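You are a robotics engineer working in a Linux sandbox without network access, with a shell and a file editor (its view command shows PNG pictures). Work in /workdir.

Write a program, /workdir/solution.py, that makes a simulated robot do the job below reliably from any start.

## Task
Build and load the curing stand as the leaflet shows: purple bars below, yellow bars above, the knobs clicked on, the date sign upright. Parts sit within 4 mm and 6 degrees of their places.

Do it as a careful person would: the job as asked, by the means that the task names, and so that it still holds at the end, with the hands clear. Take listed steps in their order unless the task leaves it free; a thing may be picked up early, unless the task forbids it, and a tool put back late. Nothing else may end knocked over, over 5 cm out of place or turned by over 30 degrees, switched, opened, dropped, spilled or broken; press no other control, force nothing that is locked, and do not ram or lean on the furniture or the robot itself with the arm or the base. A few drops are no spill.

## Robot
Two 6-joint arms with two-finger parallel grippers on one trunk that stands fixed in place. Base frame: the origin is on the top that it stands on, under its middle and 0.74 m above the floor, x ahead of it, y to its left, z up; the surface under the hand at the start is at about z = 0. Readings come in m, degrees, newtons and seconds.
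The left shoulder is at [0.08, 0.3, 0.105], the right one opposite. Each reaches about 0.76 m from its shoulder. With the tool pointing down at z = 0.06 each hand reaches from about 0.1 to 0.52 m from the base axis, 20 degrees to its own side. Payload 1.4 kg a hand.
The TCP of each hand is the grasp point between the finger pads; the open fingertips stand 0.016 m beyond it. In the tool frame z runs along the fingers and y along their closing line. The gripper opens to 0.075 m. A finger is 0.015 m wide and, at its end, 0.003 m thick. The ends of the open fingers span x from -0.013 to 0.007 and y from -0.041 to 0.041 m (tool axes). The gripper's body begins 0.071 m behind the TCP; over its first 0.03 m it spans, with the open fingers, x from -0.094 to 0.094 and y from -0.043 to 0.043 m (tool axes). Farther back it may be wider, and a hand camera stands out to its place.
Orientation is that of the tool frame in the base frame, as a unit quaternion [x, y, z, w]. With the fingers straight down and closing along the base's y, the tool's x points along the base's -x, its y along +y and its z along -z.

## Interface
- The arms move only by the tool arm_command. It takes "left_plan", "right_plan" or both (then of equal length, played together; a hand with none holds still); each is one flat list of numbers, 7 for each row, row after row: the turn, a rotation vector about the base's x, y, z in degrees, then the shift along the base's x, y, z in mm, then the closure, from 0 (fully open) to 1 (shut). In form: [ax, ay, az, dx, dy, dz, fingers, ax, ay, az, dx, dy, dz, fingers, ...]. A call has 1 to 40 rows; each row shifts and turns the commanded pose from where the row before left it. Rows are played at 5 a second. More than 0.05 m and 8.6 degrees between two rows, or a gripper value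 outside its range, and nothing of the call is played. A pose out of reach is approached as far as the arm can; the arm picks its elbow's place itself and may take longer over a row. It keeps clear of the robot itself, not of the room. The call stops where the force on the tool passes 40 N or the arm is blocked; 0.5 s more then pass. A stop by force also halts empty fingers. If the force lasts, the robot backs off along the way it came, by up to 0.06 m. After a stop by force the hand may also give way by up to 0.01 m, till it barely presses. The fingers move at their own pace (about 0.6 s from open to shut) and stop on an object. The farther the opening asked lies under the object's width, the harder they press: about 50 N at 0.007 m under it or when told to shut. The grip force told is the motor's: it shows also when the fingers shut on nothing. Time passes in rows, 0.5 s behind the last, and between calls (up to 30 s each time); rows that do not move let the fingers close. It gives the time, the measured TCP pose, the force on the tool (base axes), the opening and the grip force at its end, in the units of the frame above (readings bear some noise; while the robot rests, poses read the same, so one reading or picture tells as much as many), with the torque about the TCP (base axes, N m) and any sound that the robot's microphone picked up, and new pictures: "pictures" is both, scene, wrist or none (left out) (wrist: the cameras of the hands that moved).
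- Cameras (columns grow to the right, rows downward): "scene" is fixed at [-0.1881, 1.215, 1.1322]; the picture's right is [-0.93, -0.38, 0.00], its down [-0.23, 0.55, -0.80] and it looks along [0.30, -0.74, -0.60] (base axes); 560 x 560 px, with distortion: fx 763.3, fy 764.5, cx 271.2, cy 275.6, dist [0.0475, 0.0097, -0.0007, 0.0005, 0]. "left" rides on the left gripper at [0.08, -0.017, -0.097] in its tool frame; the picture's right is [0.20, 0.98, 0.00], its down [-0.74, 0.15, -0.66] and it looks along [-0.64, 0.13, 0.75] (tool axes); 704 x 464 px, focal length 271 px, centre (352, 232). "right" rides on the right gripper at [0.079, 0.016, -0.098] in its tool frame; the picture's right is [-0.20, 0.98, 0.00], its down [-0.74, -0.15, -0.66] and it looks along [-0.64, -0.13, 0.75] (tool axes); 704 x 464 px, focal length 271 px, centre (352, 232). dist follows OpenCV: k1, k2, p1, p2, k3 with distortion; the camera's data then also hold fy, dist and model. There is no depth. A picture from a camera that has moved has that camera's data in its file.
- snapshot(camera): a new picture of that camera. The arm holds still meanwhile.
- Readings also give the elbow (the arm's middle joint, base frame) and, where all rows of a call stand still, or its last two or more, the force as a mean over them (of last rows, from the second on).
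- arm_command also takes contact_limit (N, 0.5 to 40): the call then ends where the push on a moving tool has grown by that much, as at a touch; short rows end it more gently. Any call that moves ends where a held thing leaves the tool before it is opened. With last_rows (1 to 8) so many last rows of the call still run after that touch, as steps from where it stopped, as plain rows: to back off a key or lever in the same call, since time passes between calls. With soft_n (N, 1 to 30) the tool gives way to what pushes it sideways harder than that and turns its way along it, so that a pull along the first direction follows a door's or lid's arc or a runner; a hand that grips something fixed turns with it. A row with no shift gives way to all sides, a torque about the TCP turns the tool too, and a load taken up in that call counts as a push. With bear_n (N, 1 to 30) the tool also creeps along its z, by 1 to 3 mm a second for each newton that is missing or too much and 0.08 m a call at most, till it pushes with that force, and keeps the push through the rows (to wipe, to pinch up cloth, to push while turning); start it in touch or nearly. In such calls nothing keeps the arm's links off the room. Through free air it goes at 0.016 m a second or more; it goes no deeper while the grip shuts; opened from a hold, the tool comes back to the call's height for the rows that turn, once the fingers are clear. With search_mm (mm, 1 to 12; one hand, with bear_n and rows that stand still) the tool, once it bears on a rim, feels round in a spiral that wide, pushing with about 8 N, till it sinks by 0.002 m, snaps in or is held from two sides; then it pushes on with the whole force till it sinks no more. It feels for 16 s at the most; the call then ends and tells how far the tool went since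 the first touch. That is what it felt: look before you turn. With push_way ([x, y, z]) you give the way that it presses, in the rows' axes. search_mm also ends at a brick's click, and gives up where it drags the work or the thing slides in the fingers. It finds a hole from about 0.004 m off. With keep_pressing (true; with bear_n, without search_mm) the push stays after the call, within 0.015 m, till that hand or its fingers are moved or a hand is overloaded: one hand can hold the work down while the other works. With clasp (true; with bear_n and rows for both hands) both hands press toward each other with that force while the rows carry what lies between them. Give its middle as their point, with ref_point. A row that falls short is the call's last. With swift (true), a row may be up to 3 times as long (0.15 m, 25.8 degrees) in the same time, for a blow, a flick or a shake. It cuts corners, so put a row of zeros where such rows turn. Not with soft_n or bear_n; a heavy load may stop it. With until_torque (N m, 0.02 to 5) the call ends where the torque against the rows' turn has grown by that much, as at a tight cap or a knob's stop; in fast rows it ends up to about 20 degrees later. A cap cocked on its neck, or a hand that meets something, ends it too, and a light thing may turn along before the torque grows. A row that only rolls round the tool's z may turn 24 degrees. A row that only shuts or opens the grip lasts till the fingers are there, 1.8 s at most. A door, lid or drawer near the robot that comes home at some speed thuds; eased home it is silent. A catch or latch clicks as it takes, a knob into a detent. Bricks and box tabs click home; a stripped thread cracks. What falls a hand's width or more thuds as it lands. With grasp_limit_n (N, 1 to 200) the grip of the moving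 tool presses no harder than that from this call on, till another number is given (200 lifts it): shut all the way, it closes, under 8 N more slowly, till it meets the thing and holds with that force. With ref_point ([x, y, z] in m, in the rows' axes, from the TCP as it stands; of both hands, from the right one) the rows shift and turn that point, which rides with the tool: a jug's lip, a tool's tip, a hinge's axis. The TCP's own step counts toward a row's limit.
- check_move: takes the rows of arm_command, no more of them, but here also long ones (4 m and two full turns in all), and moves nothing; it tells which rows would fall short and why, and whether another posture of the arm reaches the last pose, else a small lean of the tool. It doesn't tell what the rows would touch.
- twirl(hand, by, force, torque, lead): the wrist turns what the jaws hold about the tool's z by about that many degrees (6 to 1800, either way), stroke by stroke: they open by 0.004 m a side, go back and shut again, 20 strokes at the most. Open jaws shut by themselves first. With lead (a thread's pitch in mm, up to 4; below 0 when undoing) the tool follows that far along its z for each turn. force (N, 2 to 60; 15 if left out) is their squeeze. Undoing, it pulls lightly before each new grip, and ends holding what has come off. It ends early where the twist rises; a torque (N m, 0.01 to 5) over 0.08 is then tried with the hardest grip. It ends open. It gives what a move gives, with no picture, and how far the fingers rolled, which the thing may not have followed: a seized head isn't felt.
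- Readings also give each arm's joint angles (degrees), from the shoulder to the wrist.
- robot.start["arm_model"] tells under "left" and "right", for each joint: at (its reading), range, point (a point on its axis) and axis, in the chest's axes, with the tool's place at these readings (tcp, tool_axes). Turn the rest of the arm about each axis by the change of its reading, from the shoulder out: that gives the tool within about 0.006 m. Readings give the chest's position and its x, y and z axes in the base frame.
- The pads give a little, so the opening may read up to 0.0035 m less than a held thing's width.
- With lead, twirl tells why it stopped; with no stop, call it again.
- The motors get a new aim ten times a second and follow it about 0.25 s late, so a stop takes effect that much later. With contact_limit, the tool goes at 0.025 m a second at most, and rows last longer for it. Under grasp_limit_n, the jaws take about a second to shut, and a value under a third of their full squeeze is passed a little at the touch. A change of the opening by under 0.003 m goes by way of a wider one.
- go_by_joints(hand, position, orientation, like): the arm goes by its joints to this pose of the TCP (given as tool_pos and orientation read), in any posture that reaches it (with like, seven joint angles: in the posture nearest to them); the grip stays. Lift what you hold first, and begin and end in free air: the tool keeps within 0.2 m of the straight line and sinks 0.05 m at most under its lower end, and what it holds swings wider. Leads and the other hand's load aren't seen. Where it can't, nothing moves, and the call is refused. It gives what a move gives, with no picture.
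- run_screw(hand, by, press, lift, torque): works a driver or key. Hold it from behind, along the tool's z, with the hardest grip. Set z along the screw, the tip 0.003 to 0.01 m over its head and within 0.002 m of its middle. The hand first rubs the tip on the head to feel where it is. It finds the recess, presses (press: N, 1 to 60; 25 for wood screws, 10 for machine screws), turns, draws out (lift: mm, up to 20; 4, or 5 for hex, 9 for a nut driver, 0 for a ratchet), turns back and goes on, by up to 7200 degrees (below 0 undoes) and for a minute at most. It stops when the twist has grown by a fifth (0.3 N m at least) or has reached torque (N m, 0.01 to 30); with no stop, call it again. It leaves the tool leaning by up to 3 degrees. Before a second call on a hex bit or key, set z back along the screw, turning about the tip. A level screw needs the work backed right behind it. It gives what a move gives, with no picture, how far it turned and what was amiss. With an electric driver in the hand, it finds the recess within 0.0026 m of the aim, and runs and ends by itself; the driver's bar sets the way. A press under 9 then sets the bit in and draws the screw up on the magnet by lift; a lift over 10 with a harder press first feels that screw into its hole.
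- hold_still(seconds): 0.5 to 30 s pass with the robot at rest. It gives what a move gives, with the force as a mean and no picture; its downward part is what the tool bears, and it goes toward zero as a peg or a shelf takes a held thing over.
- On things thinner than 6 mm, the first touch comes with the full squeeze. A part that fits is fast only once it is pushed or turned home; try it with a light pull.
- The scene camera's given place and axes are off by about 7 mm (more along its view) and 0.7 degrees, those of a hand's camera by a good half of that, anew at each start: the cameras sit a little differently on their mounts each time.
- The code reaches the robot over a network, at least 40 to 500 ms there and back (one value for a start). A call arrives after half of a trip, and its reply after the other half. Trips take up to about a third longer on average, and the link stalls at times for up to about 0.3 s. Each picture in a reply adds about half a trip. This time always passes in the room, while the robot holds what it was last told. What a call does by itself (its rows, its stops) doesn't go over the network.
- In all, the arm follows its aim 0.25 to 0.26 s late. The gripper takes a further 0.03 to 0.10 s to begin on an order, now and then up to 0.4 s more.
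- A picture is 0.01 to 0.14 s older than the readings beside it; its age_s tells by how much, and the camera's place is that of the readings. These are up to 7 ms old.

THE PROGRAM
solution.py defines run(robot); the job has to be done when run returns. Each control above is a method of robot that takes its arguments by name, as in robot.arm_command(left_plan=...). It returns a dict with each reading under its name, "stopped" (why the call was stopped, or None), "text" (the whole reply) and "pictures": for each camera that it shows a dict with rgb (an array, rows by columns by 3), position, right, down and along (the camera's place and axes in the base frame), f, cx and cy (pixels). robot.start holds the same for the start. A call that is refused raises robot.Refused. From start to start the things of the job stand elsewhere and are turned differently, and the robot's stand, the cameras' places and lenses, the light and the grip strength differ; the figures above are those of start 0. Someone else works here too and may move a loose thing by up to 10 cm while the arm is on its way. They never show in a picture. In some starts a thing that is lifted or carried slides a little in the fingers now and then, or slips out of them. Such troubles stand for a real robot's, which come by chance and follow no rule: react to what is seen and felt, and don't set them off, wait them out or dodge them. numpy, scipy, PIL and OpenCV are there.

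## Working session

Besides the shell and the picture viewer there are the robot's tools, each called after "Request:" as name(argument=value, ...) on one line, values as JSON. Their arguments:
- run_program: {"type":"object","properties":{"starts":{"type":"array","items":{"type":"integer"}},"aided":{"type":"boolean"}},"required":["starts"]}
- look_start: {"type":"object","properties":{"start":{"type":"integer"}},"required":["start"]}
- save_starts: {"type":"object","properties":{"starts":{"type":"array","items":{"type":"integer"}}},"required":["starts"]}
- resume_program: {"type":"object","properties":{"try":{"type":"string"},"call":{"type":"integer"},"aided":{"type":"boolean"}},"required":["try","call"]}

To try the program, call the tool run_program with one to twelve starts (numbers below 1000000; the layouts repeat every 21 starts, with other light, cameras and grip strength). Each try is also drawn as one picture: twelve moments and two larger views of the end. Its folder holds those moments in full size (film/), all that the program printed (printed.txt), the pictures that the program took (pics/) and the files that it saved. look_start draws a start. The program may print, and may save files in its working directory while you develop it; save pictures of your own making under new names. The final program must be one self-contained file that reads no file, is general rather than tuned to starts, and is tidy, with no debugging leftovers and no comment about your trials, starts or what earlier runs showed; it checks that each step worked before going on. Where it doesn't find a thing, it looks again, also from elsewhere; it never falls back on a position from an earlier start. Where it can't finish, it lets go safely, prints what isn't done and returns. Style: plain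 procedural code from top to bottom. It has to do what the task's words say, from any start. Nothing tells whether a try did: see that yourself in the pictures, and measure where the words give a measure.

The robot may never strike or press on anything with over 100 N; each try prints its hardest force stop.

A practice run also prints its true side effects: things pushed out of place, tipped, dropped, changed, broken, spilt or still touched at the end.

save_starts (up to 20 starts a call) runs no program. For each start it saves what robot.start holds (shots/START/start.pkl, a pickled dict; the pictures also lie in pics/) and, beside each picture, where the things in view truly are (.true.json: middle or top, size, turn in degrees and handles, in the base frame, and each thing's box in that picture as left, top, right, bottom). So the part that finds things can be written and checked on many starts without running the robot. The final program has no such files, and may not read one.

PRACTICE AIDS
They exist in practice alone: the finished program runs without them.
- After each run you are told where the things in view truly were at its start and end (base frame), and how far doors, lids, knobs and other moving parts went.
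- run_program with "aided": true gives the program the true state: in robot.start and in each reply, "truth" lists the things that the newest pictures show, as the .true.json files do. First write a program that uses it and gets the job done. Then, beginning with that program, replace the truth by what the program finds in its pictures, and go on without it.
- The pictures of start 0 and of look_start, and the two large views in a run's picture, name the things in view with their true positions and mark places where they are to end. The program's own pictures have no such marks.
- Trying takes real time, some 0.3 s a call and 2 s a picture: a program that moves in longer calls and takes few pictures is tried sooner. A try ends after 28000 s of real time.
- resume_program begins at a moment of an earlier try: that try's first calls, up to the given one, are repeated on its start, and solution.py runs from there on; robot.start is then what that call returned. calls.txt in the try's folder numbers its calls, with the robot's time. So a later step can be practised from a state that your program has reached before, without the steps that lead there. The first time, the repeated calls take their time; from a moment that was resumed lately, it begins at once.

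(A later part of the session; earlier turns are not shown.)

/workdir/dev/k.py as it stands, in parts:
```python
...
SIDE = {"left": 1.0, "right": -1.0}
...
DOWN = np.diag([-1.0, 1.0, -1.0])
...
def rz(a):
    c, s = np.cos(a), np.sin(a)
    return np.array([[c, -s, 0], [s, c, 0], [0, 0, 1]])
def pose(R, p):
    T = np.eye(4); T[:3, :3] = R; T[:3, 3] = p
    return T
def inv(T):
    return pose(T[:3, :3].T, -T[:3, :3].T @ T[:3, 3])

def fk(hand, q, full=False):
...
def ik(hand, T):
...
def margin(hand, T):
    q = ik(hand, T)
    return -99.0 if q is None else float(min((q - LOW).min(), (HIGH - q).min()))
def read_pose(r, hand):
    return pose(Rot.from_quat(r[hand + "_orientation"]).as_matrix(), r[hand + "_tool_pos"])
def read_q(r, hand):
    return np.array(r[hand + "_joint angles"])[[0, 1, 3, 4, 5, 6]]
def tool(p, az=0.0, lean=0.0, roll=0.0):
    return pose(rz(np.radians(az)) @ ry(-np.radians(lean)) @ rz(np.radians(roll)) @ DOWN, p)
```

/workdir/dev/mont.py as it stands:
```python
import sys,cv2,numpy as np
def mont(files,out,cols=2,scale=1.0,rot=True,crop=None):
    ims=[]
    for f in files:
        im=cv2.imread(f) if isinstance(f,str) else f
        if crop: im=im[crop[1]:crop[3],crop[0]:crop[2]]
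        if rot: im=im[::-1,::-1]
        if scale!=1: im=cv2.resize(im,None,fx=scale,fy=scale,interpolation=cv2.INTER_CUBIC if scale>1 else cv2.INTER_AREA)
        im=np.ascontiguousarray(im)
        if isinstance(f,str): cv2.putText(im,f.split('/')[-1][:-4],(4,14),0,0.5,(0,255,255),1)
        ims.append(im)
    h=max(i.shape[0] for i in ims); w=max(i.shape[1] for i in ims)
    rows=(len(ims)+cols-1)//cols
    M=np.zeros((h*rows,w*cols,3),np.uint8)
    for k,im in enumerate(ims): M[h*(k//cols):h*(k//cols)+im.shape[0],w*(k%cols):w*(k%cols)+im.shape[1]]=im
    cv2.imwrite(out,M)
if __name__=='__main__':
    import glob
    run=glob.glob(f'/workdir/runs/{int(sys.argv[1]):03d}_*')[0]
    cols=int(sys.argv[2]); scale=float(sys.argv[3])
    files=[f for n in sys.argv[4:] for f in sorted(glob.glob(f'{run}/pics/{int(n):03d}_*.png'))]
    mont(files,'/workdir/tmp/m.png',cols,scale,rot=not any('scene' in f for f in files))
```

View /workdir/tmp/m.png

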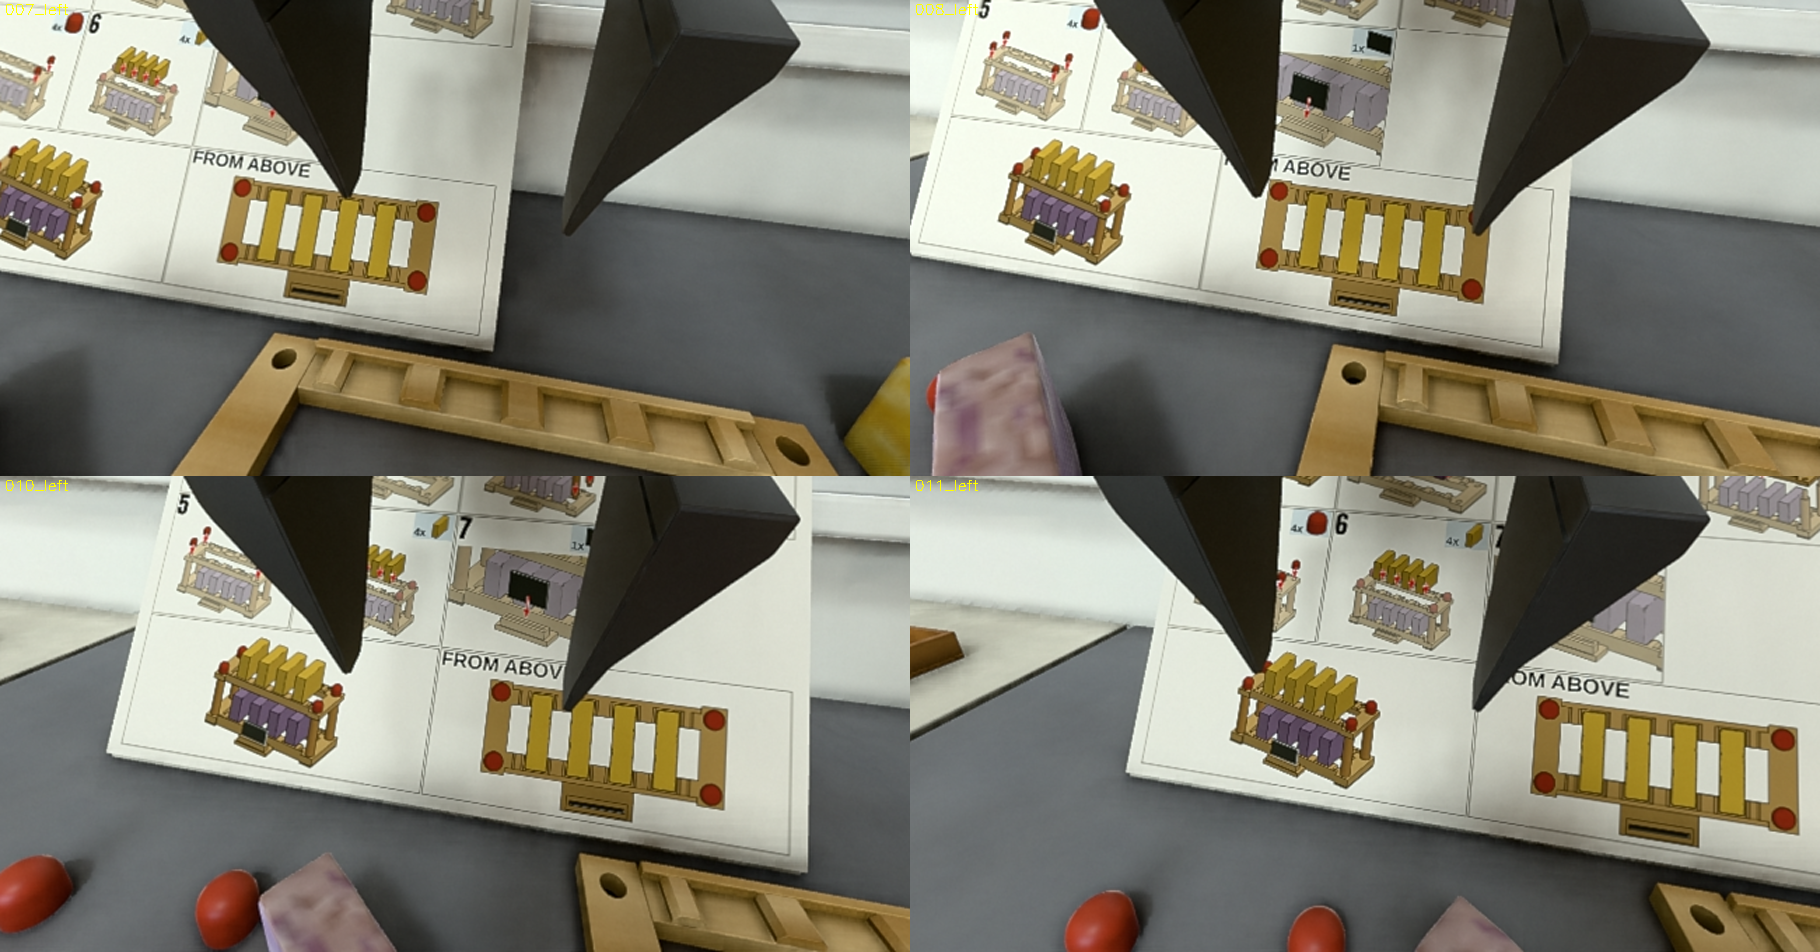

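View /workdir/tmp/m2.png

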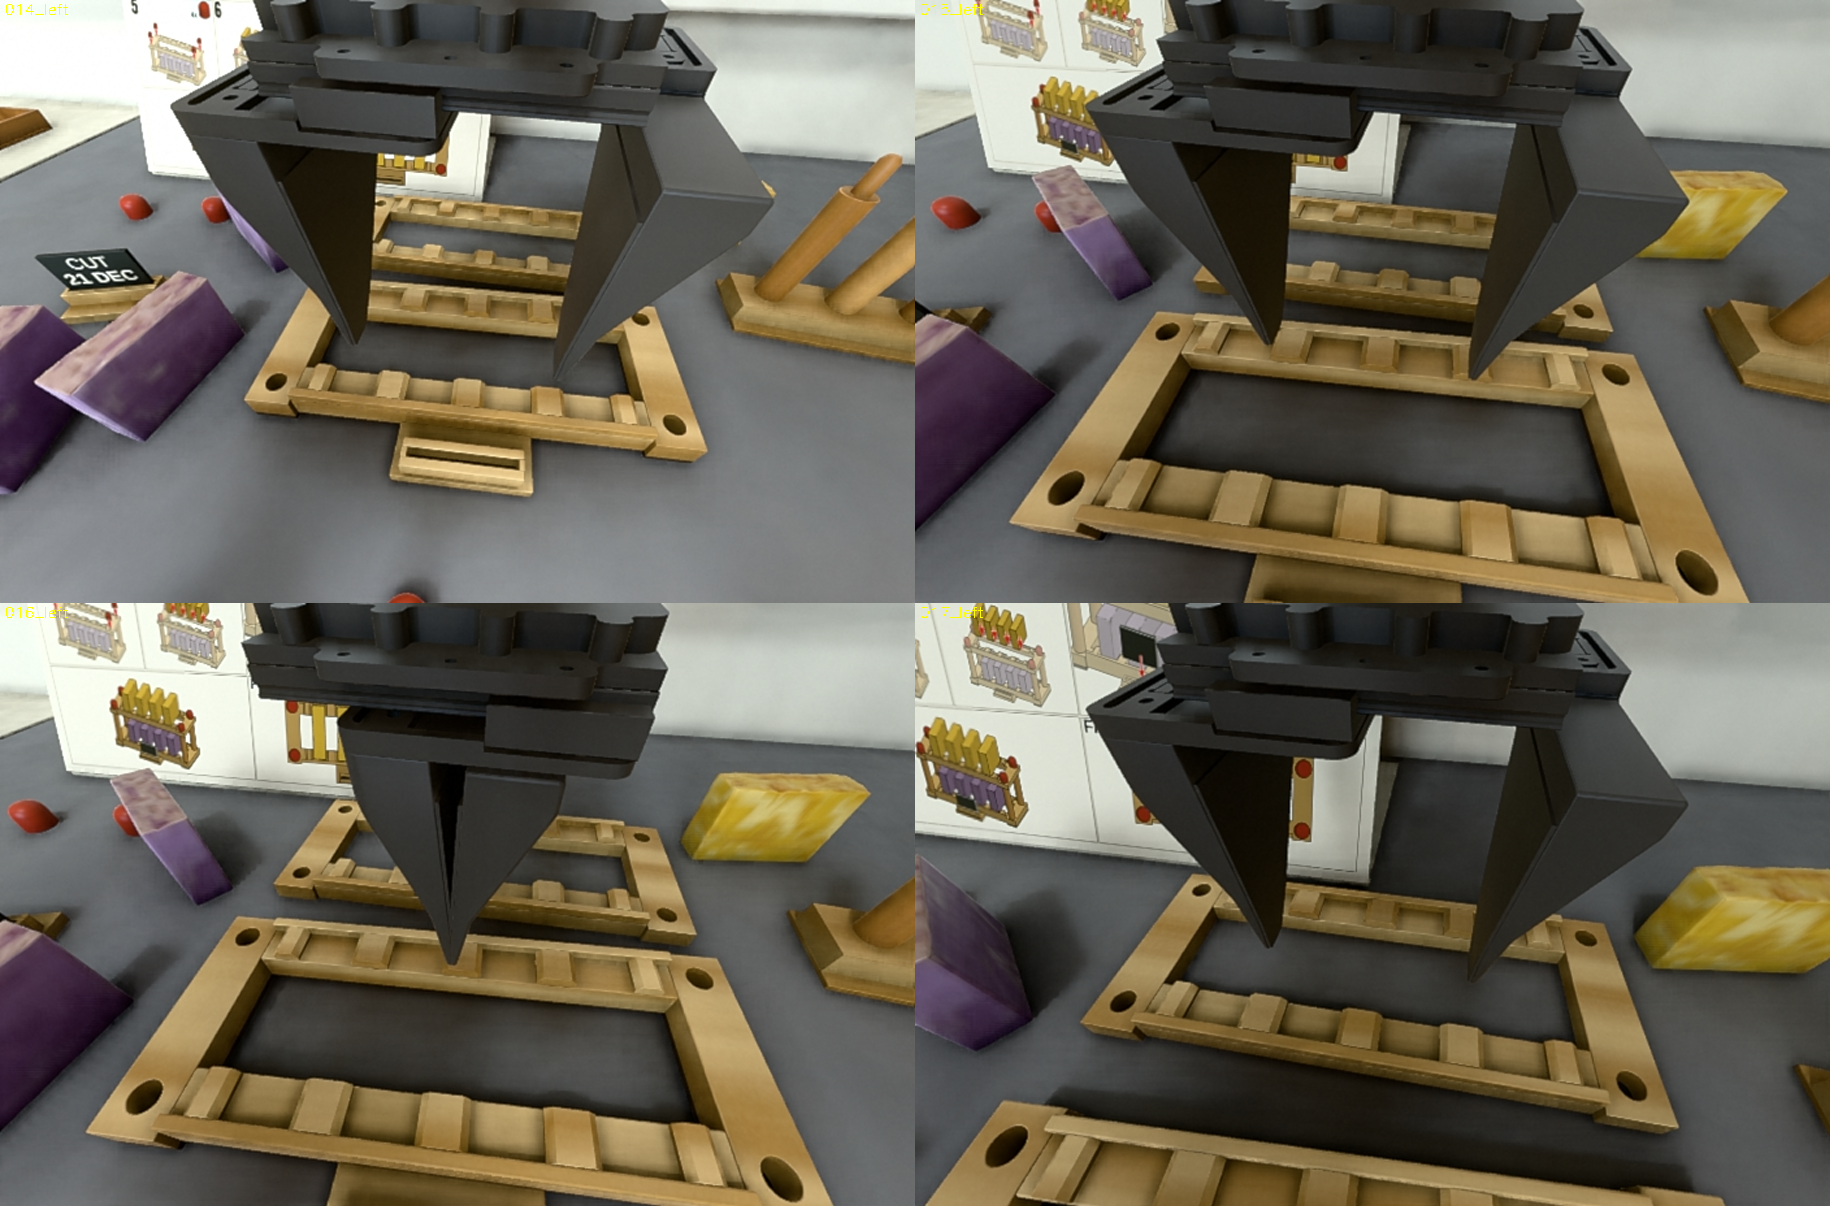

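View /workdir/runs/004_start2/film.png

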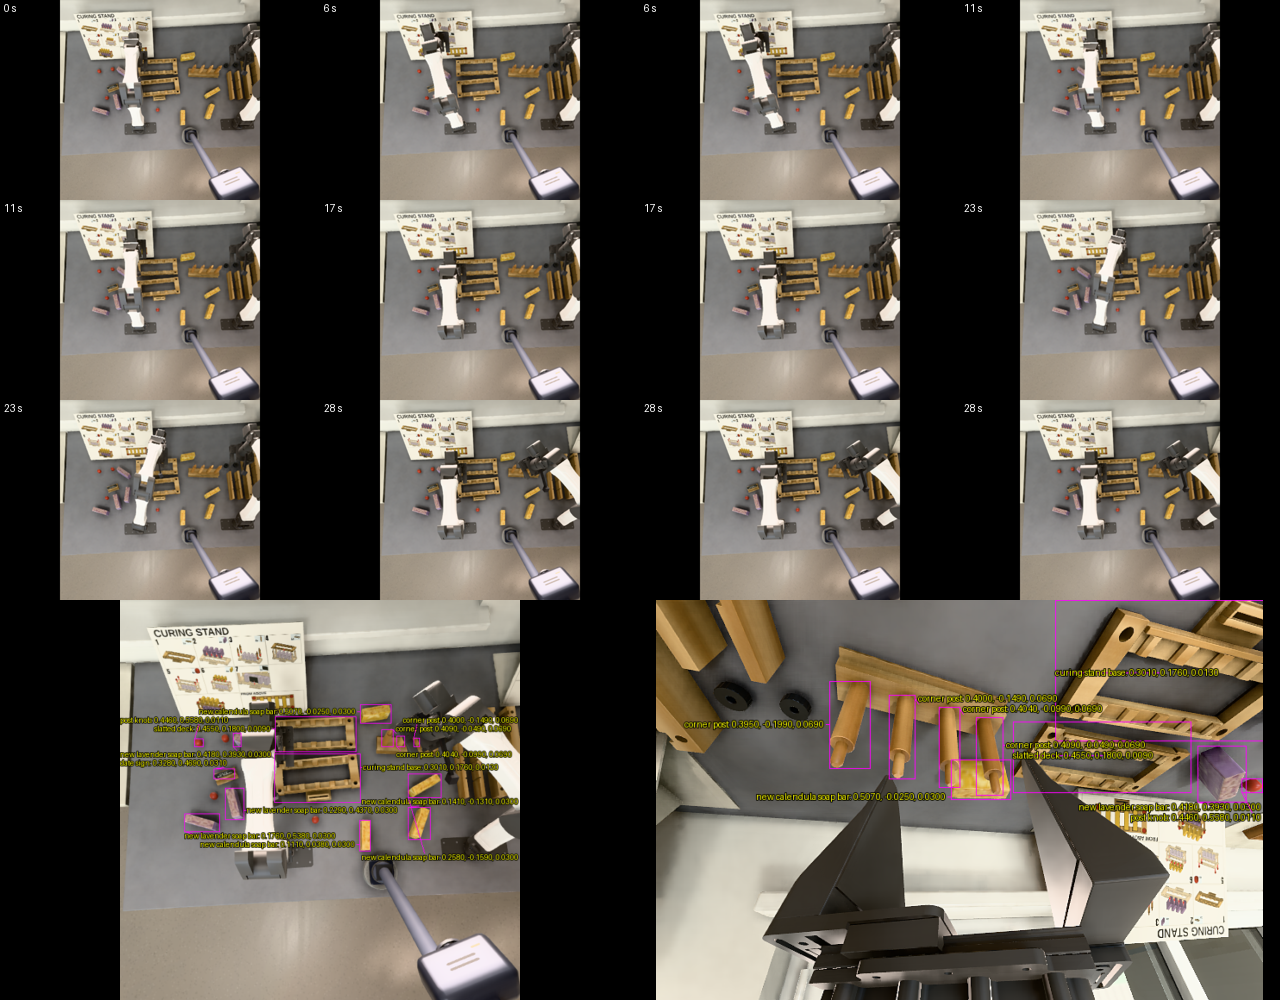

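```bash
cd /workdir; python3 dev/mont.py 4 2 1.3 12 20; python3 -c "
import pickle
l=pickle.load(open('runs/004_start2/log.pkl','rb'))
r=l[10][2]
print(r.keys()); print(r['truth'] if not isinstance(r['truth'],dict) else r['truth'].keys())
"
```

```text
dict_keys(['stopped', 'text', 't', 'left_tool_pos', 'left_orientation', 'left_ft_force', 'left_ft_torque', 'left_gripper_width', 'left_grip_force', 'left_joint angles', 'left_elbow', 'right_tool_pos', 'right_orientation', 'right_ft_force', 'right_ft_torque', 'right_gripper_width', 'right_grip_force', 'right_joint angles', 'right_elbow', "left joints allow a turn about the tool's z of", 'chest position', 'chest axes', 'truth', 'pictures'])
[{'name': 'curing stand base', 'centre': [0.301, 0.176, 0.013], 'size': [0.272, 0.139, 0.026], 'yaw': -87.0, 'tilt': 0, 'foot_top_z': [0.0, 0.026]}, {'name': 'slatted deck', 'centre': [0.455, 0.18, 0.009], 'size': [0.272, 0.11, 0.018], 'yaw': -90.0, 'tilt': 0, 'foot_top_z': [0.0, 0.018]}, {'name': 'corner post', 'centre': [0.409, -0.049, 0.069], 'size': [0.02, 0.02, 0.126], 'yaw': -95.0, 'tilt': 0, 'foot_top_z': [0.006, 0.132]}, {'name': 'corner post', 'centre': [0.404, -0.099, 0.069], 'size': [0.02, 0.02, 0.126], 'yaw': -95.0, 'tilt': 0, 'foot_top_z': [0.006, 0.132]}, {'name': 'corner post', 'centre': [0.4, -0.149, 0.069], 'size': [0.02, 0.02, 0.126], 'yaw': -95.0, 'tilt': 0, 'foot_top_z': [0.006, 0.132]}, {'name': 'corner post', 'centre': [0.395, -0.199, 0.069], 'size': [0.02, 0.02, 0.126], 'yaw': -95.0, 'tilt': 0, 'foot_top_z': [0.006, 0.132]}, {'name': 'new lavender soap bar', 'centre': [0.271, 0.372, 0.03], 'size': [0.089, 0.025, 0.06], 'yaw': -9.0, 'tilt': 0, 'foot_top_z': [0.0, 0.06]}, {'name': 'new lavender soap bar', 'centre': [0.418, 0.393, 0.03], 'size': [0.089, 0.025, 0.06],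 'yaw': -127.0, 'tilt': 0, 'foot_top_z': [0.0, 0.06]}, {'name': 'new lavender soap bar', 'centre': [0.229, 0.437, 0.03], 'size': [0.089, 0.025, 0.06], 'yaw': 13.0, 'tilt': 0, 'foot_top_z': [0.0, 0.06]}, {'name': 'new lavender soap bar', 'centre': [0.176, 0.538, 0.03], 'size': [0.089, 0.025, 0.06], 'yaw': -109.0, 'tilt': 0, 'foot_top_z': [0.0, 0.06]}, {'name': 'new calendula soap bar', 'centre': [0.111, 0.038, 0.03], 'size': [0.089, 0.025, 0.06], 'yaw': -5.0, 'tilt': 0, 'foot_top_z': [0.0, 0.06]}, {'name': 'new calendula soap bar', 'centre': [0.507, -0.025, 0.03], 'size': [0.089, 0.025, 0.06], 'yaw': -83.0, 'tilt': 0, 'foot_top_z': [0.0, 0.06]}, {'name': 'new calendula soap bar', 'centre': [0.141, -0.131, 0.03], 'size': [0.089, 0.025, 0.06], 'yaw': -24.0, 'tilt': 0, 'foot_top_z': [0.0, 0.06]}, {'name': 'new calendula soap bar', 'centre': [0.258, -0.159, 0.03], 'size': [0.089, 0.025, 0.06], 'yaw': 117.0, 'tilt': 0, 'foot_top_z': [0.0, 0.06]}, {'name': 'date sign', 'centre': [0.328, 0.469, 0.031], 'size': [0.06, 0.004, 0.045], 'yaw': -73.0, 'tilt': 0, 'foot_top_z': [0.008, 0.053]}, {'name': 'post knob', 'centre': [0.446, 0.558, 0.011], 'size': [0.023, 0.023, 0.022], 'yaw': 133.0, 'tilt': 0, 'foot_top_z': [0.0, 0.023]}]
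```

View /workdir/tmp/m.png

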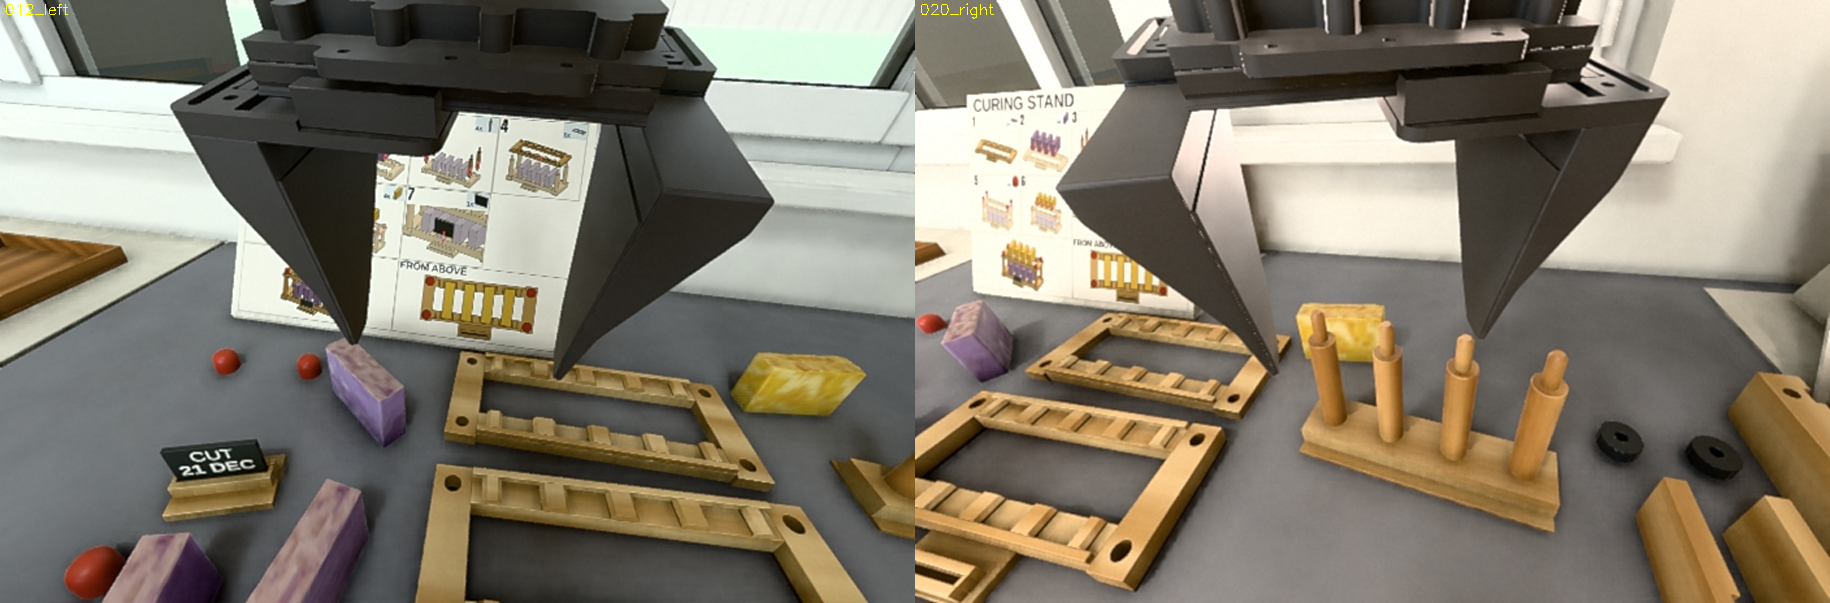

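```bash
cd /workdir
cat > dev/x2.py <<'E'

import pickle, time
np.set_printoptions(precision=4,suppress=True,linewidth=200)
def path_rows(hand, A, B, grip, step=0.03, turn=6.0):
    qa, qb = ik(hand, A), ik(hand, B)
    n = 1
    while True:
        Ts = [A] + [fk(hand, qa + (qb - qa) * k / n) for k in range(1, n)] + [B]
        rows = [list(Rot.from_matrix(b[:3, :3] @ a[:3, :3].T).as_rotvec(degrees=True)) + list((b[:3, 3] - a[:3, 3]) * 1000) + [grip] for a, b in zip(Ts, Ts[1:])]
        if all(np.linalg.norm(r[:3]) < turn and np.linalg.norm(r[3:6]) < step * 1000 for r in rows):
            return rows, Ts
        n += 1
PTS = np.array([[x, y, z, 1] for x, y, z in [(0,.04,.016),(0,-.04,.016),(.094,.03,-.09),(.094,-.03,-.09),(-.094,.06,-.071),(-.094,-.06,-.071),(-.02,.07,-.05),(-.02,-.07,-.05),(-.09,0,-.2)]])
def safe(T, posts):
    P = PTS @ T.T
    if P[:, 2].min() < 0.085 or P[:, 0].max() > 0.53 or np.hypot(P[:,0],P[:,1]).min()<0.12: return False
    for c in posts:
        if ((np.hypot(P[:, 0] - c[0], P[:, 1] - c[1]) < 0.07) & (P[:, 2] < 0.16)).any(): return False
    return True
def run(robot):
    t0=time.time()
    cmd = {h: read_pose(robot.start, h) for h in SIDE}
    log=[]
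    truth=robot.start['truth']
    base=np.array([t['centre'] for t in truth if t['name']=='curing stand base'][0])
    posts=[t['centre'] for t in truth if t['name']=='corner post']
    def go(hand, T, grip=0.0, pic=True):
        rows = path_rows(hand, cmd[hand], T, grip)[0] + [[0,0,0,0,0,0,grip]]*2
        for i in range(0,len(rows),40):
            r = robot.arm_command(**{hand + "_plan": [float(x) for row in rows[i:i+40] for x in row]}, pictures="wrist" if pic and i+40>=len(rows) else "none")
        prev=cmd[hand]; cmd[hand] = T
        if r['stopped']: print(r['stopped'])
        log.append((hand,T,r,prev))
        return r
    home={h:tool([0.25,0.36*SIDE[h],0.26],0,28) for h in SIDE}
    for h in SIDE: go(h,home[h]); go(h,home[h],1.0)
    rng=np.random.default_rng(1)
    CAM={h:pose(np.array([robot.start['pictures'][h][k] for k in ('right','down','along')]).T,robot.start['pictures'][h]['position']) for h in SIDE}
    CAM={h:inv(cmd0)@CAM[h] for h,cmd0 in ((h,read_pose(robot.start,h)) for h in SIDE)}
    for h in SIDE:
        n=0
        for _ in range(200000):
            T=tool(np.append(base[:2]+rng.uniform(-.2,.2,2),rng.uniform(.1,.22)),0,0,0)
            T[:3,:3]=Rot.from_rotvec(np.append(rng.uniform(-.6,.6,2),0)).as_matrix()@rz(rng.uniform(-3.1,3.1))@DOWN
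            if margin(h,T)<5 or not safe(T,posts): continue
            c=inv(T@CAM[h])@np.append(base,1)
            u=c[:2]/c[2]*271
            if c[2]<0.05 or abs(u[0])>120 or u[1]>-20 or u[1]<-140: continue
            if not all(safe(X,posts) for X in path_rows(h,cmd[h],T,1.0)[1]): continue
            go(h,T,1.0); n+=1
            if n==22: break
        up=cmd[h].copy()
        if all(safe(X,posts) for X in path_rows(h,cmd[h],home[h],1.0)[1]): go(h,home[h],1.0)
        else:
            print('no way home'); break
    pickle.dump(log,open('log.pkl','wb'))
    print(time.time()-t0, len(log))
E
cat dev/k.py dev/x2.py > solution.py
```

```text
(no output)
```

Request:
run_program(starts=[14,16,13,6], aided=true)

```text
start 14: the program ran to its end; ended at 202 s after 49 calls; force stops 0; side effects: none; picture: runs/005_start14/film.png
truly, at the start (base frame, m): curing stand base middle [0.304, -0.003, 0.013], turned -92.0 degrees; slatted deck middle [0.452, -0.009, 0.009], turned -90.0 degrees; corner post middle [0.324, -0.19, 0.069], turned -87.0 degrees; corner post middle [0.327, -0.24, 0.069], turned -87.0 degrees; corner post middle [0.33, -0.29, 0.069], turned -87.0 degrees; corner post middle [0.333, -0.339, 0.069], turned -87.0 degrees; new lavender soap bar middle [0.256, 0.434, 0.03], turned 20.0 degrees; new lavender soap bar middle [0.426, 0.408, 0.03], turned 159.0 degrees; new lavender soap bar middle [0.17, 0.195, 0.03], turned -82.0 degrees; new lavender soap bar middle [0.168, 0.304, 0.03], turned -86.0 degrees; new calendula soap bar middle [0.13, -0.206, 0.03], turned 106.0 degrees; new calendula soap bar middle [0.148, 0.005, 0.03], turned 78.0 degrees; new calendula soap bar middle [0.212, -0.329, 0.03], turned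 -152.0 degrees; new calendula soap bar middle [0.51, -0.291, 0.03], turned 70.0 degrees; date sign middle [0.291, 0.344, 0.031], turned -67.0 degrees; post knob middle [0.463, 0.171, 0.011], turned 79.0 degrees
truly, at the end (base frame, m): curing stand base middle [0.304, -0.003, 0.013], turned -92.0 degrees; slatted deck middle [0.452, -0.009, 0.009], turned -90.0 degrees; corner post middle [0.324, -0.19, 0.069], turned -87.0 degrees; corner post middle [0.327, -0.24, 0.069], turned -87.0 degrees; corner post middle [0.33, -0.29, 0.069], turned -87.0 degrees; corner post middle [0.333, -0.339, 0.069], turned -87.0 degrees; new lavender soap bar middle [0.256, 0.434, 0.03], turned 20.0 degrees; new lavender soap bar middle [0.426, 0.408, 0.03], turned 159.0 degrees; new lavender soap bar middle [0.17, 0.195, 0.03], turned -82.0 degrees; new lavender soap bar middle [0.168, 0.304, 0.03], turned -86.0 degrees; new calendula soap bar middle [0.13, -0.206, 0.03], turned 106.0 degrees; new calendula soap bar middle [0.148, 0.005, 0.03], turned 78.0 degrees; new calendula soap bar middle [0.212, -0.329, 0.03], turned -152.0 degrees; new calendula soap bar middle [0.51, -0.291, 0.03], turned 70.0 degrees; date sign middle [0.291, 0.344, 0.031], turned -67.0 degrees; post knob middle [0.463, 0.171, 0.011], turned 79.0 degrees
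no way home
214.60815238952637 49

start 16: the program ran to its end; ended at 231 s after 50 calls; force stops 0; side effects: none; picture: runs/005_start16/film.png
truly, at the start (base frame, m): curing stand base middle [0.307, 0.086, 0.013], turned -91.0 degrees; slatted deck middle [0.456, 0.069, 0.009], turned -87.0 degrees; corner post middle [0.393, -0.132, 0.069], turned -97.0 degrees; corner post middle [0.387, -0.182, 0.069], turned -97.0 degrees; corner post middle [0.382, -0.231, 0.069], turned -97.0 degrees; corner post middle [0.376, -0.281, 0.069], turned -97.0 degrees; new lavender soap bar middle [0.139, 0.157, 0.03], turned -62.0 degrees; new lavender soap bar middle [0.267, 0.282, 0.03], turned -5.0 degrees; new lavender soap bar middle [0.459, 0.475, 0.03], turned -105.0 degrees; new lavender soap bar middle [0.147, 0.449, 0.03], turned 28.0 degrees; new calendula soap bar middle [0.272, -0.153, 0.03], turned -11.0 degrees; new calendula soap bar middle [0.12, -0.026, 0.03], turned -31.0 degrees; new calendula soap bar middle [0.552, -0.239, 0.03], turned 4.0 degrees; new calendula soap bar middle [0.166, -0.251, 0.03], turned 118.0 degrees; date sign middle [0.341, 0.378, 0.031], turned -54.0 degrees; post knob middle [0.463, 0.258, 0.011], turned 118.0 degrees
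truly, at the end (base frame, m): curing stand base middle [0.307, 0.086, 0.013], turned -91.0 degrees; slatted deck middle [0.456, 0.069, 0.009], turned -87.0 degrees; corner post middle [0.393, -0.132, 0.069], turned -97.0 degrees; corner post middle [0.387, -0.182, 0.069], turned -97.0 degrees; corner post middle [0.382, -0.231, 0.069], turned -97.0 degrees; corner post middle [0.376, -0.281, 0.069], turned -97.0 degrees; new lavender soap bar middle [0.139, 0.157, 0.03], turned -62.0 degrees; new lavender soap bar middle [0.267, 0.282, 0.03], turned -5.0 degrees; new lavender soap bar middle [0.459, 0.475, 0.03], turned -105.0 degrees; new lavender soap bar middle [0.147, 0.449, 0.03], turned 28.0 degrees; new calendula soap bar middle [0.272, -0.153, 0.03], turned -11.0 degrees; new calendula soap bar middle [0.12, -0.026, 0.03], turned -31.0 degrees; new calendula soap bar middle [0.552, -0.239, 0.03], turned 4.0 degrees; new calendula soap bar middle [0.166, -0.251, 0.03], turned 118.0 degrees; date sign middle [0.341, 0.378, 0.031], turned -54.0 degrees; post knob middle [0.463, 0.258, 0.011], turned 118.0 degrees
219.2254593372345 50

start 13: the program ran to its end; ended at 215 s after 50 calls; force stops 0; side effects: none; picture: runs/005_start13/film.png
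truly, at the start (base frame, m): curing stand base middle [0.313, -0.033, 0.013], turned 90.0 degrees; slatted deck middle [0.455, -0.12, 0.009], turned -90.0 degrees; corner post middle [0.4, -0.309, 0.069], turned -89.0 degrees; corner post middle [0.4, -0.36, 0.069], turned -90.0 degrees; corner post middle [0.4, -0.41, 0.069], turned -90.0 degrees; corner post middle [0.4, -0.46, 0.069], turned -90.0 degrees; new lavender soap bar middle [0.36, 0.296, 0.03], turned -165.0 degrees; new lavender soap bar middle [0.464, 0.126, 0.03], turned 82.0 degrees; new lavender soap bar middle [0.145, 0.08, 0.03], turned 93.0 degrees; new lavender soap bar middle [0.203, 0.231, 0.03], turned -23.0 degrees; new calendula soap bar middle [0.303, -0.515, 0.03], turned 134.0 degrees; new calendula soap bar middle [0.274, -0.333, 0.03], turned -55.0 degrees; new calendula soap bar middle [0.559, -0.233, 0.03], turned 67.0 degrees; new calendula soap bar middle [0.156, -0.418, 0.03], turned 86.0 degrees; date sign middle [0.4, 0.185, 0.031], turned -83.0 degrees; post knob middle [0.097, 0.165, 0.011], turned 166.0 degrees
truly, at the end (base frame, m): curing stand base middle [0.313, -0.033, 0.013], turned 90.0 degrees; slatted deck middle [0.455, -0.12, 0.009], turned -90.0 degrees; corner post middle [0.4, -0.309, 0.069], turned -89.0 degrees; corner post middle [0.4, -0.36, 0.069], turned -90.0 degrees; corner post middle [0.4, -0.41, 0.069], turned -90.0 degrees; corner post middle [0.4, -0.46, 0.069], turned -90.0 degrees; new lavender soap bar middle [0.36, 0.296, 0.03], turned -165.0 degrees; new lavender soap bar middle [0.464, 0.126, 0.03], turned 82.0 degrees; new lavender soap bar middle [0.145, 0.08, 0.03], turned 93.0 degrees; new lavender soap bar middle [0.203,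 0.231, 0.03], turned -23.0 degrees; new calendula soap bar middle [0.303, -0.515, 0.03], turned 134.0 degrees; new calendula soap bar middle [0.274, -0.333, 0.03], turned -55.0 degrees; new calendula soap bar middle [0.559, -0.233, 0.03], turned 67.0 degrees; new calendula soap bar middle [0.156, -0.418, 0.03], turned 86.0 degrees; date sign middle [0.4, 0.185, 0.031], turned -83.0 degrees; post knob middle [0.097, 0.165, 0.011], turned 166.0 degrees
205.8840389251709 50

start 6: the program ran to its end; ended at 196 s after 50 calls; force stops 0; side effects: none; picture: runs/005_start6/film.png
truly, at the start (base frame, m): curing stand base middle [0.299, -0.126, 0.013], turned -95.0 degrees; slatted deck middle [0.455, -0.12, 0.009], turned -90.0 degrees; corner post middle [0.427, -0.312, 0.069], turned -92.0 degrees; corner post middle [0.417, -0.363, 0.069], turned -101.0 degrees; corner post middle [0.407, -0.412, 0.069], turned -101.0 degrees; corner post middle [0.397, -0.461, 0.069], turned -101.0 degrees; new lavender soap bar middle [0.321, 0.079, 0.03], turned 6.0 degrees; new lavender soap bar middle [0.104, 0.099, 0.03], turned -74.0 degrees; new lavender soap bar middle [0.223, 0.148, 0.03], turned 159.0 degrees; new lavender soap bar middle [0.271, 0.321, 0.03], turned -23.0 degrees; new calendula soap bar middle [0.156, -0.206, 0.03], turned -69.0 degrees; new calendula soap bar middle [0.546, -0.244, 0.03], turned 84.0 degrees; new calendula soap bar middle [0.248, -0.344, 0.03], turned 41.0 degrees; new calendula soap bar middle [0.16, -0.513, 0.03], turned 12.0 degrees; date sign middle [0.4, 0.226, 0.031], turned -77.0 degrees; post knob middle [0.177, 0.056, 0.011], turned -151.0 degrees
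truly, at the end (base frame, m): curing stand base middle [0.299, -0.126, 0.013], turned -95.0 degrees; slatted deck middle [0.455, -0.12, 0.009], turned -90.0 degrees; corner post middle [0.427, -0.314, 0.069], turned -92.0 degrees; corner post middle [0.417, -0.363, 0.069], turned -101.0 degrees; corner post middle [0.407, -0.412, 0.069], turned -101.0 degrees; corner post middle [0.397, -0.461, 0.069], turned -101.0 degrees; new lavender soap bar middle [0.321, 0.079, 0.03], turned 6.0 degrees; new lavender soap bar middle [0.104, 0.099, 0.03], turned -74.0 degrees; new lavender soap bar middle [0.271, 0.321, 0.03], turned -23.0 degrees; new calendula soap bar middle [0.156, -0.206, 0.03], turned -69.0 degrees; new calendula soap bar middle [0.546, -0.244, 0.03], turned 84.0 degrees; new calendula soap bar middle [0.248, -0.344, 0.03], turned 41.0 degrees; new calendula soap bar middle [0.16, -0.513, 0.03], turned 12.0 degrees; date sign middle [0.4, 0.226, 0.031], turned -77.0 degrees; post knob middle [0.177, 0.056, 0.011], turned -151.0 degrees; post knob middle [0.461, 0.137, 0.011], turned 175.0 degrees
198.01496410369873 50
```

```bash
ls /workdir/runs
```

```text
002_start1
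003_start2
004_start2
005_start13
005_start14
005_start16
005_start6
```

```bash
cd /workdir; cat > dev/data.py <<'E'
import pickle,glob,numpy as np,cv2
from k import *
def cam_T(p):
    R=np.array([p['right'],p['down'],p['along']]).T
    u,_,v=np.linalg.svd(R)
    return pose(u@v,p['position'])
def load(run):
    out=[]
    for h,T,r,prev in pickle.load(open(f'/workdir/runs/{run}/log.pkl','rb')):
        if h in r.get('pictures',{}): out.append(dict(hand=h,cmd=T,prev=prev,r=r,rgb=r['pictures'][h]['rgb'],C=cam_T(r['pictures'][h]),q=read_q(r,h),T=read_pose(r,h),truth=r.get('truth'),w=r[h+'_gripper_width']))
    return out
E
cd dev; python3 - <<'E'
from data import *
from mont import mont
for run in ['005_start14','005_start16','005_start13','005_start6']:
    D=load(run)
    b=np.array([t['centre'] for t in D[0]['truth'] if t['name'].startswith('curing')][0])
    print(run,[(i,d['hand'][0],int(np.degrees(np.arccos(-d['C'][2,2]))),int(1000*np.linalg.norm(d['C'][:3,3]-b))) for i,d in enumerate(D) if i>3 and (np.linalg.norm(d['C'][:3,3]-b)<0.25 or d['C'][2,2]<-0.95)])
D=load('005_start16')
mont([d['rgb'][:,:,::-1] for d in D[4:16]],'../tmp/m.png',4,0.65,rot=False)
E
```

```text
005_start14 [(16, 'l', 53, 240), (17, 'l', 39, 244), (24, 'l', 66, 212), (31, 'r', 61, 236), (35, 'r', 63, 223), (37, 'r', 45, 221), (38, 'r', 47, 225), (43, 'r', 27, 230), (48, 'r', 50, 213)]
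005_start16 [(20, 'l', 53, 237), (21, 'l', 39, 243), (29, 'r', 59, 220), (30, 'r', 61, 225), (32, 'r', 63, 249), (39, 'r', 75, 240), (41, 'r', 47, 231)]
005_start13 [(13, 'l', 53, 241), (14, 'l', 40, 245), (21, 'l', 66, 212), (22, 'l', 69, 241), (30, 'r', 64, 222), (31, 'r', 75, 236), (33, 'r', 46, 223), (34, 'r', 47, 225), (43, 'r', 27, 231), (45, 'r', 24, 229)]
005_start6 [(18, 'l', 68, 239), (21, 'l', 13, 269), (25, 'l', 15, 272), (28, 'r', 46, 219), (29, 'r', 45, 240), (30, 'r', 47, 227), (41, 'r', 27, 230), (48, 'r', 51, 215)]
```

View /workdir/tmp/m.png

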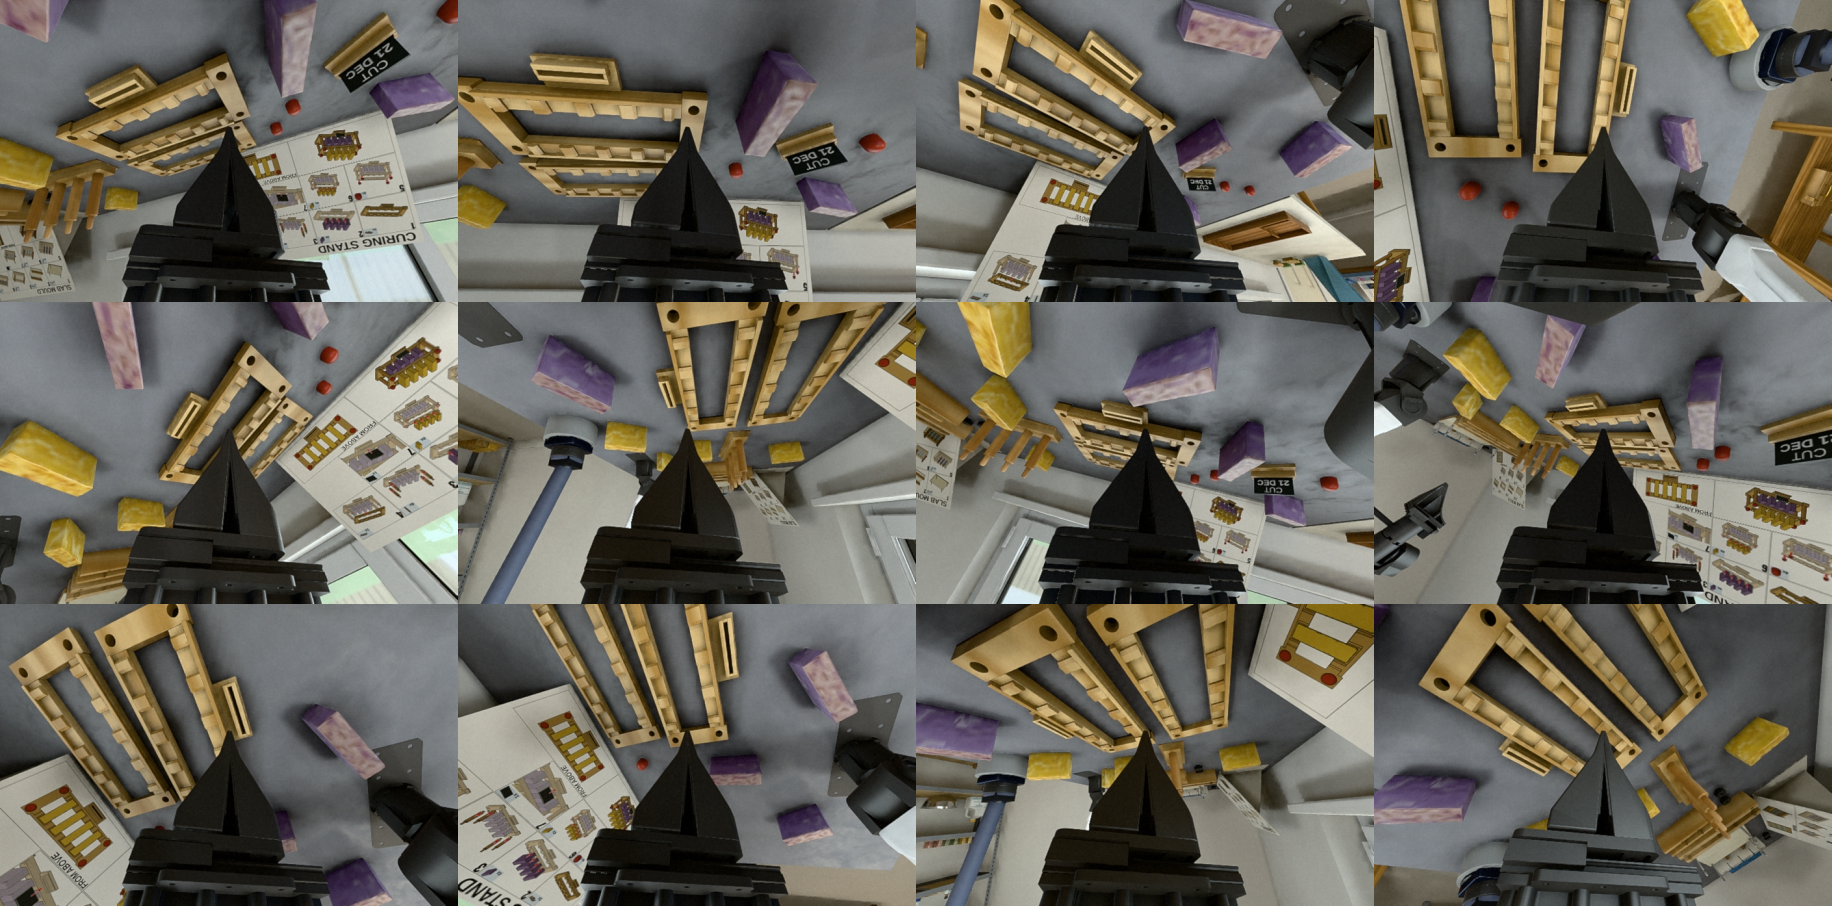

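```bash
cd /workdir/dev; cat > sfm.py <<'E'
from data import *
import sys,scipy.sparse as sp, scipy.sparse.linalg as spl
F=270.8; K=np.array([[F,0,352-.5],[0,F,232-.5],[0,0,1]])
def skew(v):
    S=np.zeros(v.shape[:-1]+(3,3)); S[...,0,1]=-v[...,2];S[...,0,2]=v[...,1];S[...,1,0]=v[...,2];S[...,1,2]=-v[...,0];S[...,2,0]=-v[...,1];S[...,2,1]=v[...,0]; return S
def sfm(D):
    sift=cv2.SIFT_create(3000,contrastThreshold=0.012,enable_precise_upscale=True)
    feats=[]
    for d in D:
        g=cv2.cvtColor(d['rgb'],cv2.COLOR_RGB2GRAY)
        m=np.full(g.shape,255,np.uint8)
        if d['w']<0.02: cv2.fillPoly(m,[np.array([[340,175],[365,175],[455,300],[530,400],[530,464],[170,464],[170,400],[250,300]])],0)
        else: m[160:,110:590]=0
        k,de=sift.detectAndCompute(g,m)
        de=np.sqrt(de/de.sum(1,keepdims=True))
        feats.append((np.array([x.pt for x in k]),de))
    parent={}
    def find(a):
        while parent.setdefault(a,a)!=a: parent[a]=parent[parent[a]]; a=parent[a]
        return a
    for i in range(len(D)):
        for j in range(i):
            S=feats[i][1]@feats[j][1].T
            b=S.argmax(1); part=np.partition(S,-2,axis=1)
            d1=np.sqrt(np.maximum(2-2*part[:,-1],0)); d2=np.sqrt(np.maximum(2-2*part[:,-2],0))
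            ok=(d1<0.8*d2)&(S.argmax(0)[b]==np.arange(len(b)))
            a=np.nonzero(ok)[0]; b=b[ok]
            ra=np.c_[(feats[i][0][a]-K[:2,2])/F,np.ones(len(a))]@D[i]['C'][:3,:3].T
            rb=np.c_[(feats[j][0][b]-K[:2,2])/F,np.ones(len(b))]@D[j]['C'][:3,:3].T
            ra/=np.linalg.norm(ra,axis=1,keepdims=True); rb/=np.linalg.norm(rb,axis=1,keepdims=True)
            t=D[i]['C'][:3,3]-D[j]['C'][:3,3]
            if np.linalg.norm(t)<0.02: continue
            n=np.cross(t,rb); n/=np.linalg.norm(n,axis=1,keepdims=True)
            ok=np.abs((n*ra).sum(1))<0.2
            a,b=a[ok],b[ok]
            if len(a)<15: continue
            E,inl=cv2.findEssentialMat(feats[i][0][a],feats[j][0][b],K,cv2.USAC_ACCURATE,0.999,0.8)
            if E is None or inl.sum()<15: continue
            for x,y in zip(a[inl.ravel()>0],b[inl.ravel()>0]): parent[find((i,x))]=find((j,y))
    tr={}
    for a in list(parent): tr.setdefault(find(a),[]).append(a)
    tr=[t for t in tr.values() if len(t)>=3 and len({a[0] for a in t})==len(t)]
    ci=np.array([a[0] for t in tr for a in t]); pi=np.array([k for k,t in enumerate(tr) for a in t]); uv=np.array([feats[a[0]][0][a[1]] for t in tr for a in t])
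    Cs=np.array([d['C'] for d in D]); C0=Cs.copy()
    ray=np.einsum('nij,nj->ni',Cs[ci,:3,:3],np.c_[(uv-K[:2,2])/F,np.ones(len(uv))]); ray/=np.linalg.norm(ray,axis=1,keepdims=True)
    Pm=np.eye(3)-ray[:,:,None]*ray[:,None,:]
    A=np.zeros((len(tr),3,3)); bb=np.zeros((len(tr),3)); np.add.at(A,pi,Pm); np.add.at(bb,pi,np.einsum('nij,nj->ni',Pm,Cs[ci,:3,3]))
    X=np.linalg.solve(A+1e-9*np.eye(3),bb[...,None])[...,0]
    n=len(D)
    for it,sig in enumerate([30]*4+[10]*4+[3]*4+[1]*4+[0.5]*8):
        Rc=Cs[ci,:3,:3]; dx=X[pi]-Cs[ci,:3,3]; c=np.einsum('nji,nj->ni',Rc,dx)
        good=c[:,2]>0.03; z=np.where(good,c[:,2],1)
        r=c[:,:2]/z[:,None]*F+K[:2,2]-uv
        w=good/np.sqrt(1+(r**2).sum(1)/sig**2)/max(sig*.6,0.3)
        Jp=np.zeros((len(c),2,3)); Jp[:,0,0]=Jp[:,1,1]=F/z; Jp[:,:,2]=-F*c[:,:2]/z[:,None]**2
        JX=Jp@Rc.transpose(0,2,1)*w[:,None,None]
        J=np.concatenate([JX@skew(dx),-JX,JX],2)
        cols=np.c_[ci[:,None]*6+np.arange(6),6*n+pi[:,None]*3+np.arange(3)]
        Jm=sp.csr_matrix((J.ravel(),(np.repeat(np.arange(2*len(c)),9),np.repeat(cols,2,0).ravel())),shape=(2*len(c),6*n+3*len(X)))
        pw=np.r_[np.tile([1/.06]*3+[1/.015]*3,n),np.full(3*len(X),1/0.3)]
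        pr=np.r_[np.c_[Rot.from_matrix(Cs[:,:3,:3]@C0[:,:3,:3].transpose(0,2,1)).as_rotvec(),Cs[:,:3,3]-C0[:,:3,3]].ravel(),np.zeros(3*len(X))]
        H=(Jm.T@Jm+sp.diags(pw**2)).tocsc(); g=Jm.T@(r*w[:,None]).ravel()+pw**2*pr
        s=-spl.spsolve(H,g,permc_spec='MMD_AT_PLUS_A')
        sc=s[:6*n].reshape(n,6); Cs[:,:3,:3]=Rot.from_rotvec(sc[:,:3]).as_matrix()@Cs[:,:3,:3]; Cs[:,:3,3]+=sc[:,3:]; X+=s[6*n:].reshape(-1,3)
    e=np.linalg.norm(r,axis=1); cnt=np.bincount(ci,e<1,n)
    print('tracks',len(tr),'median err',np.median(e),'per cam',cnt.astype(int))
    return Cs,X,cnt,(ci,pi,uv,e)
if __name__=='__main__':
    for run in sys.argv[1:]:
        pickle.dump(sfm(load(run)),open(f'/workdir/runs/{run}/sfm.pkl','wb'))
E
time python3 sfm.py 005_start16 005_start14 005_start13 005_start6
```

```text
tracks 2284 median err 0.2903428286367924 per cam [ 76 199  46  69 307 164 193  30 299 110 146 206 146 242  31  53 179 137
 185 150 166  31 288 129 125 110 199 295 255 173 153 153 331 288 223 190
 256 193 257 163 334 182 160 350 286 139 185 335 164  86]
tracks 2212 median err 0.3431050515094635 per cam [ 64 143  87 131 220 120 186  91 168 129 147  29  83 102 113  92  88  70
  49  70  76 245 139  86 223 106 130 270 448 314 255 166 174 247 220  69
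 431 314 200 453 437 288 133 146 270 338 140 174 128]
tracks 2253 median err 0.26689334910360035 per cam [185 378 117 160 345 221 320 153  55 132 220 170 212 220 115  86 261 129
 507 187 218 478 163 109  92 142 356 109 112  93 134 113 234 175 178 205
 231 108 143 107 186 122  49 136 167 130 185 221 114 168]
tracks 2288 median err 0.2906227031091207 per cam [ 88 227 274 368 141 157 187  25 122  61 153 128 167 144  54  37 168 126
 116 101 112  93 130 131  92  70 197  97 257 207 276 227 363 176 218 271
 133 445 188 198  82 322 348 292 409 465 191 164 276 375]
real	1m59.243s
user	2m55.749s
sys	0m4.625s
```

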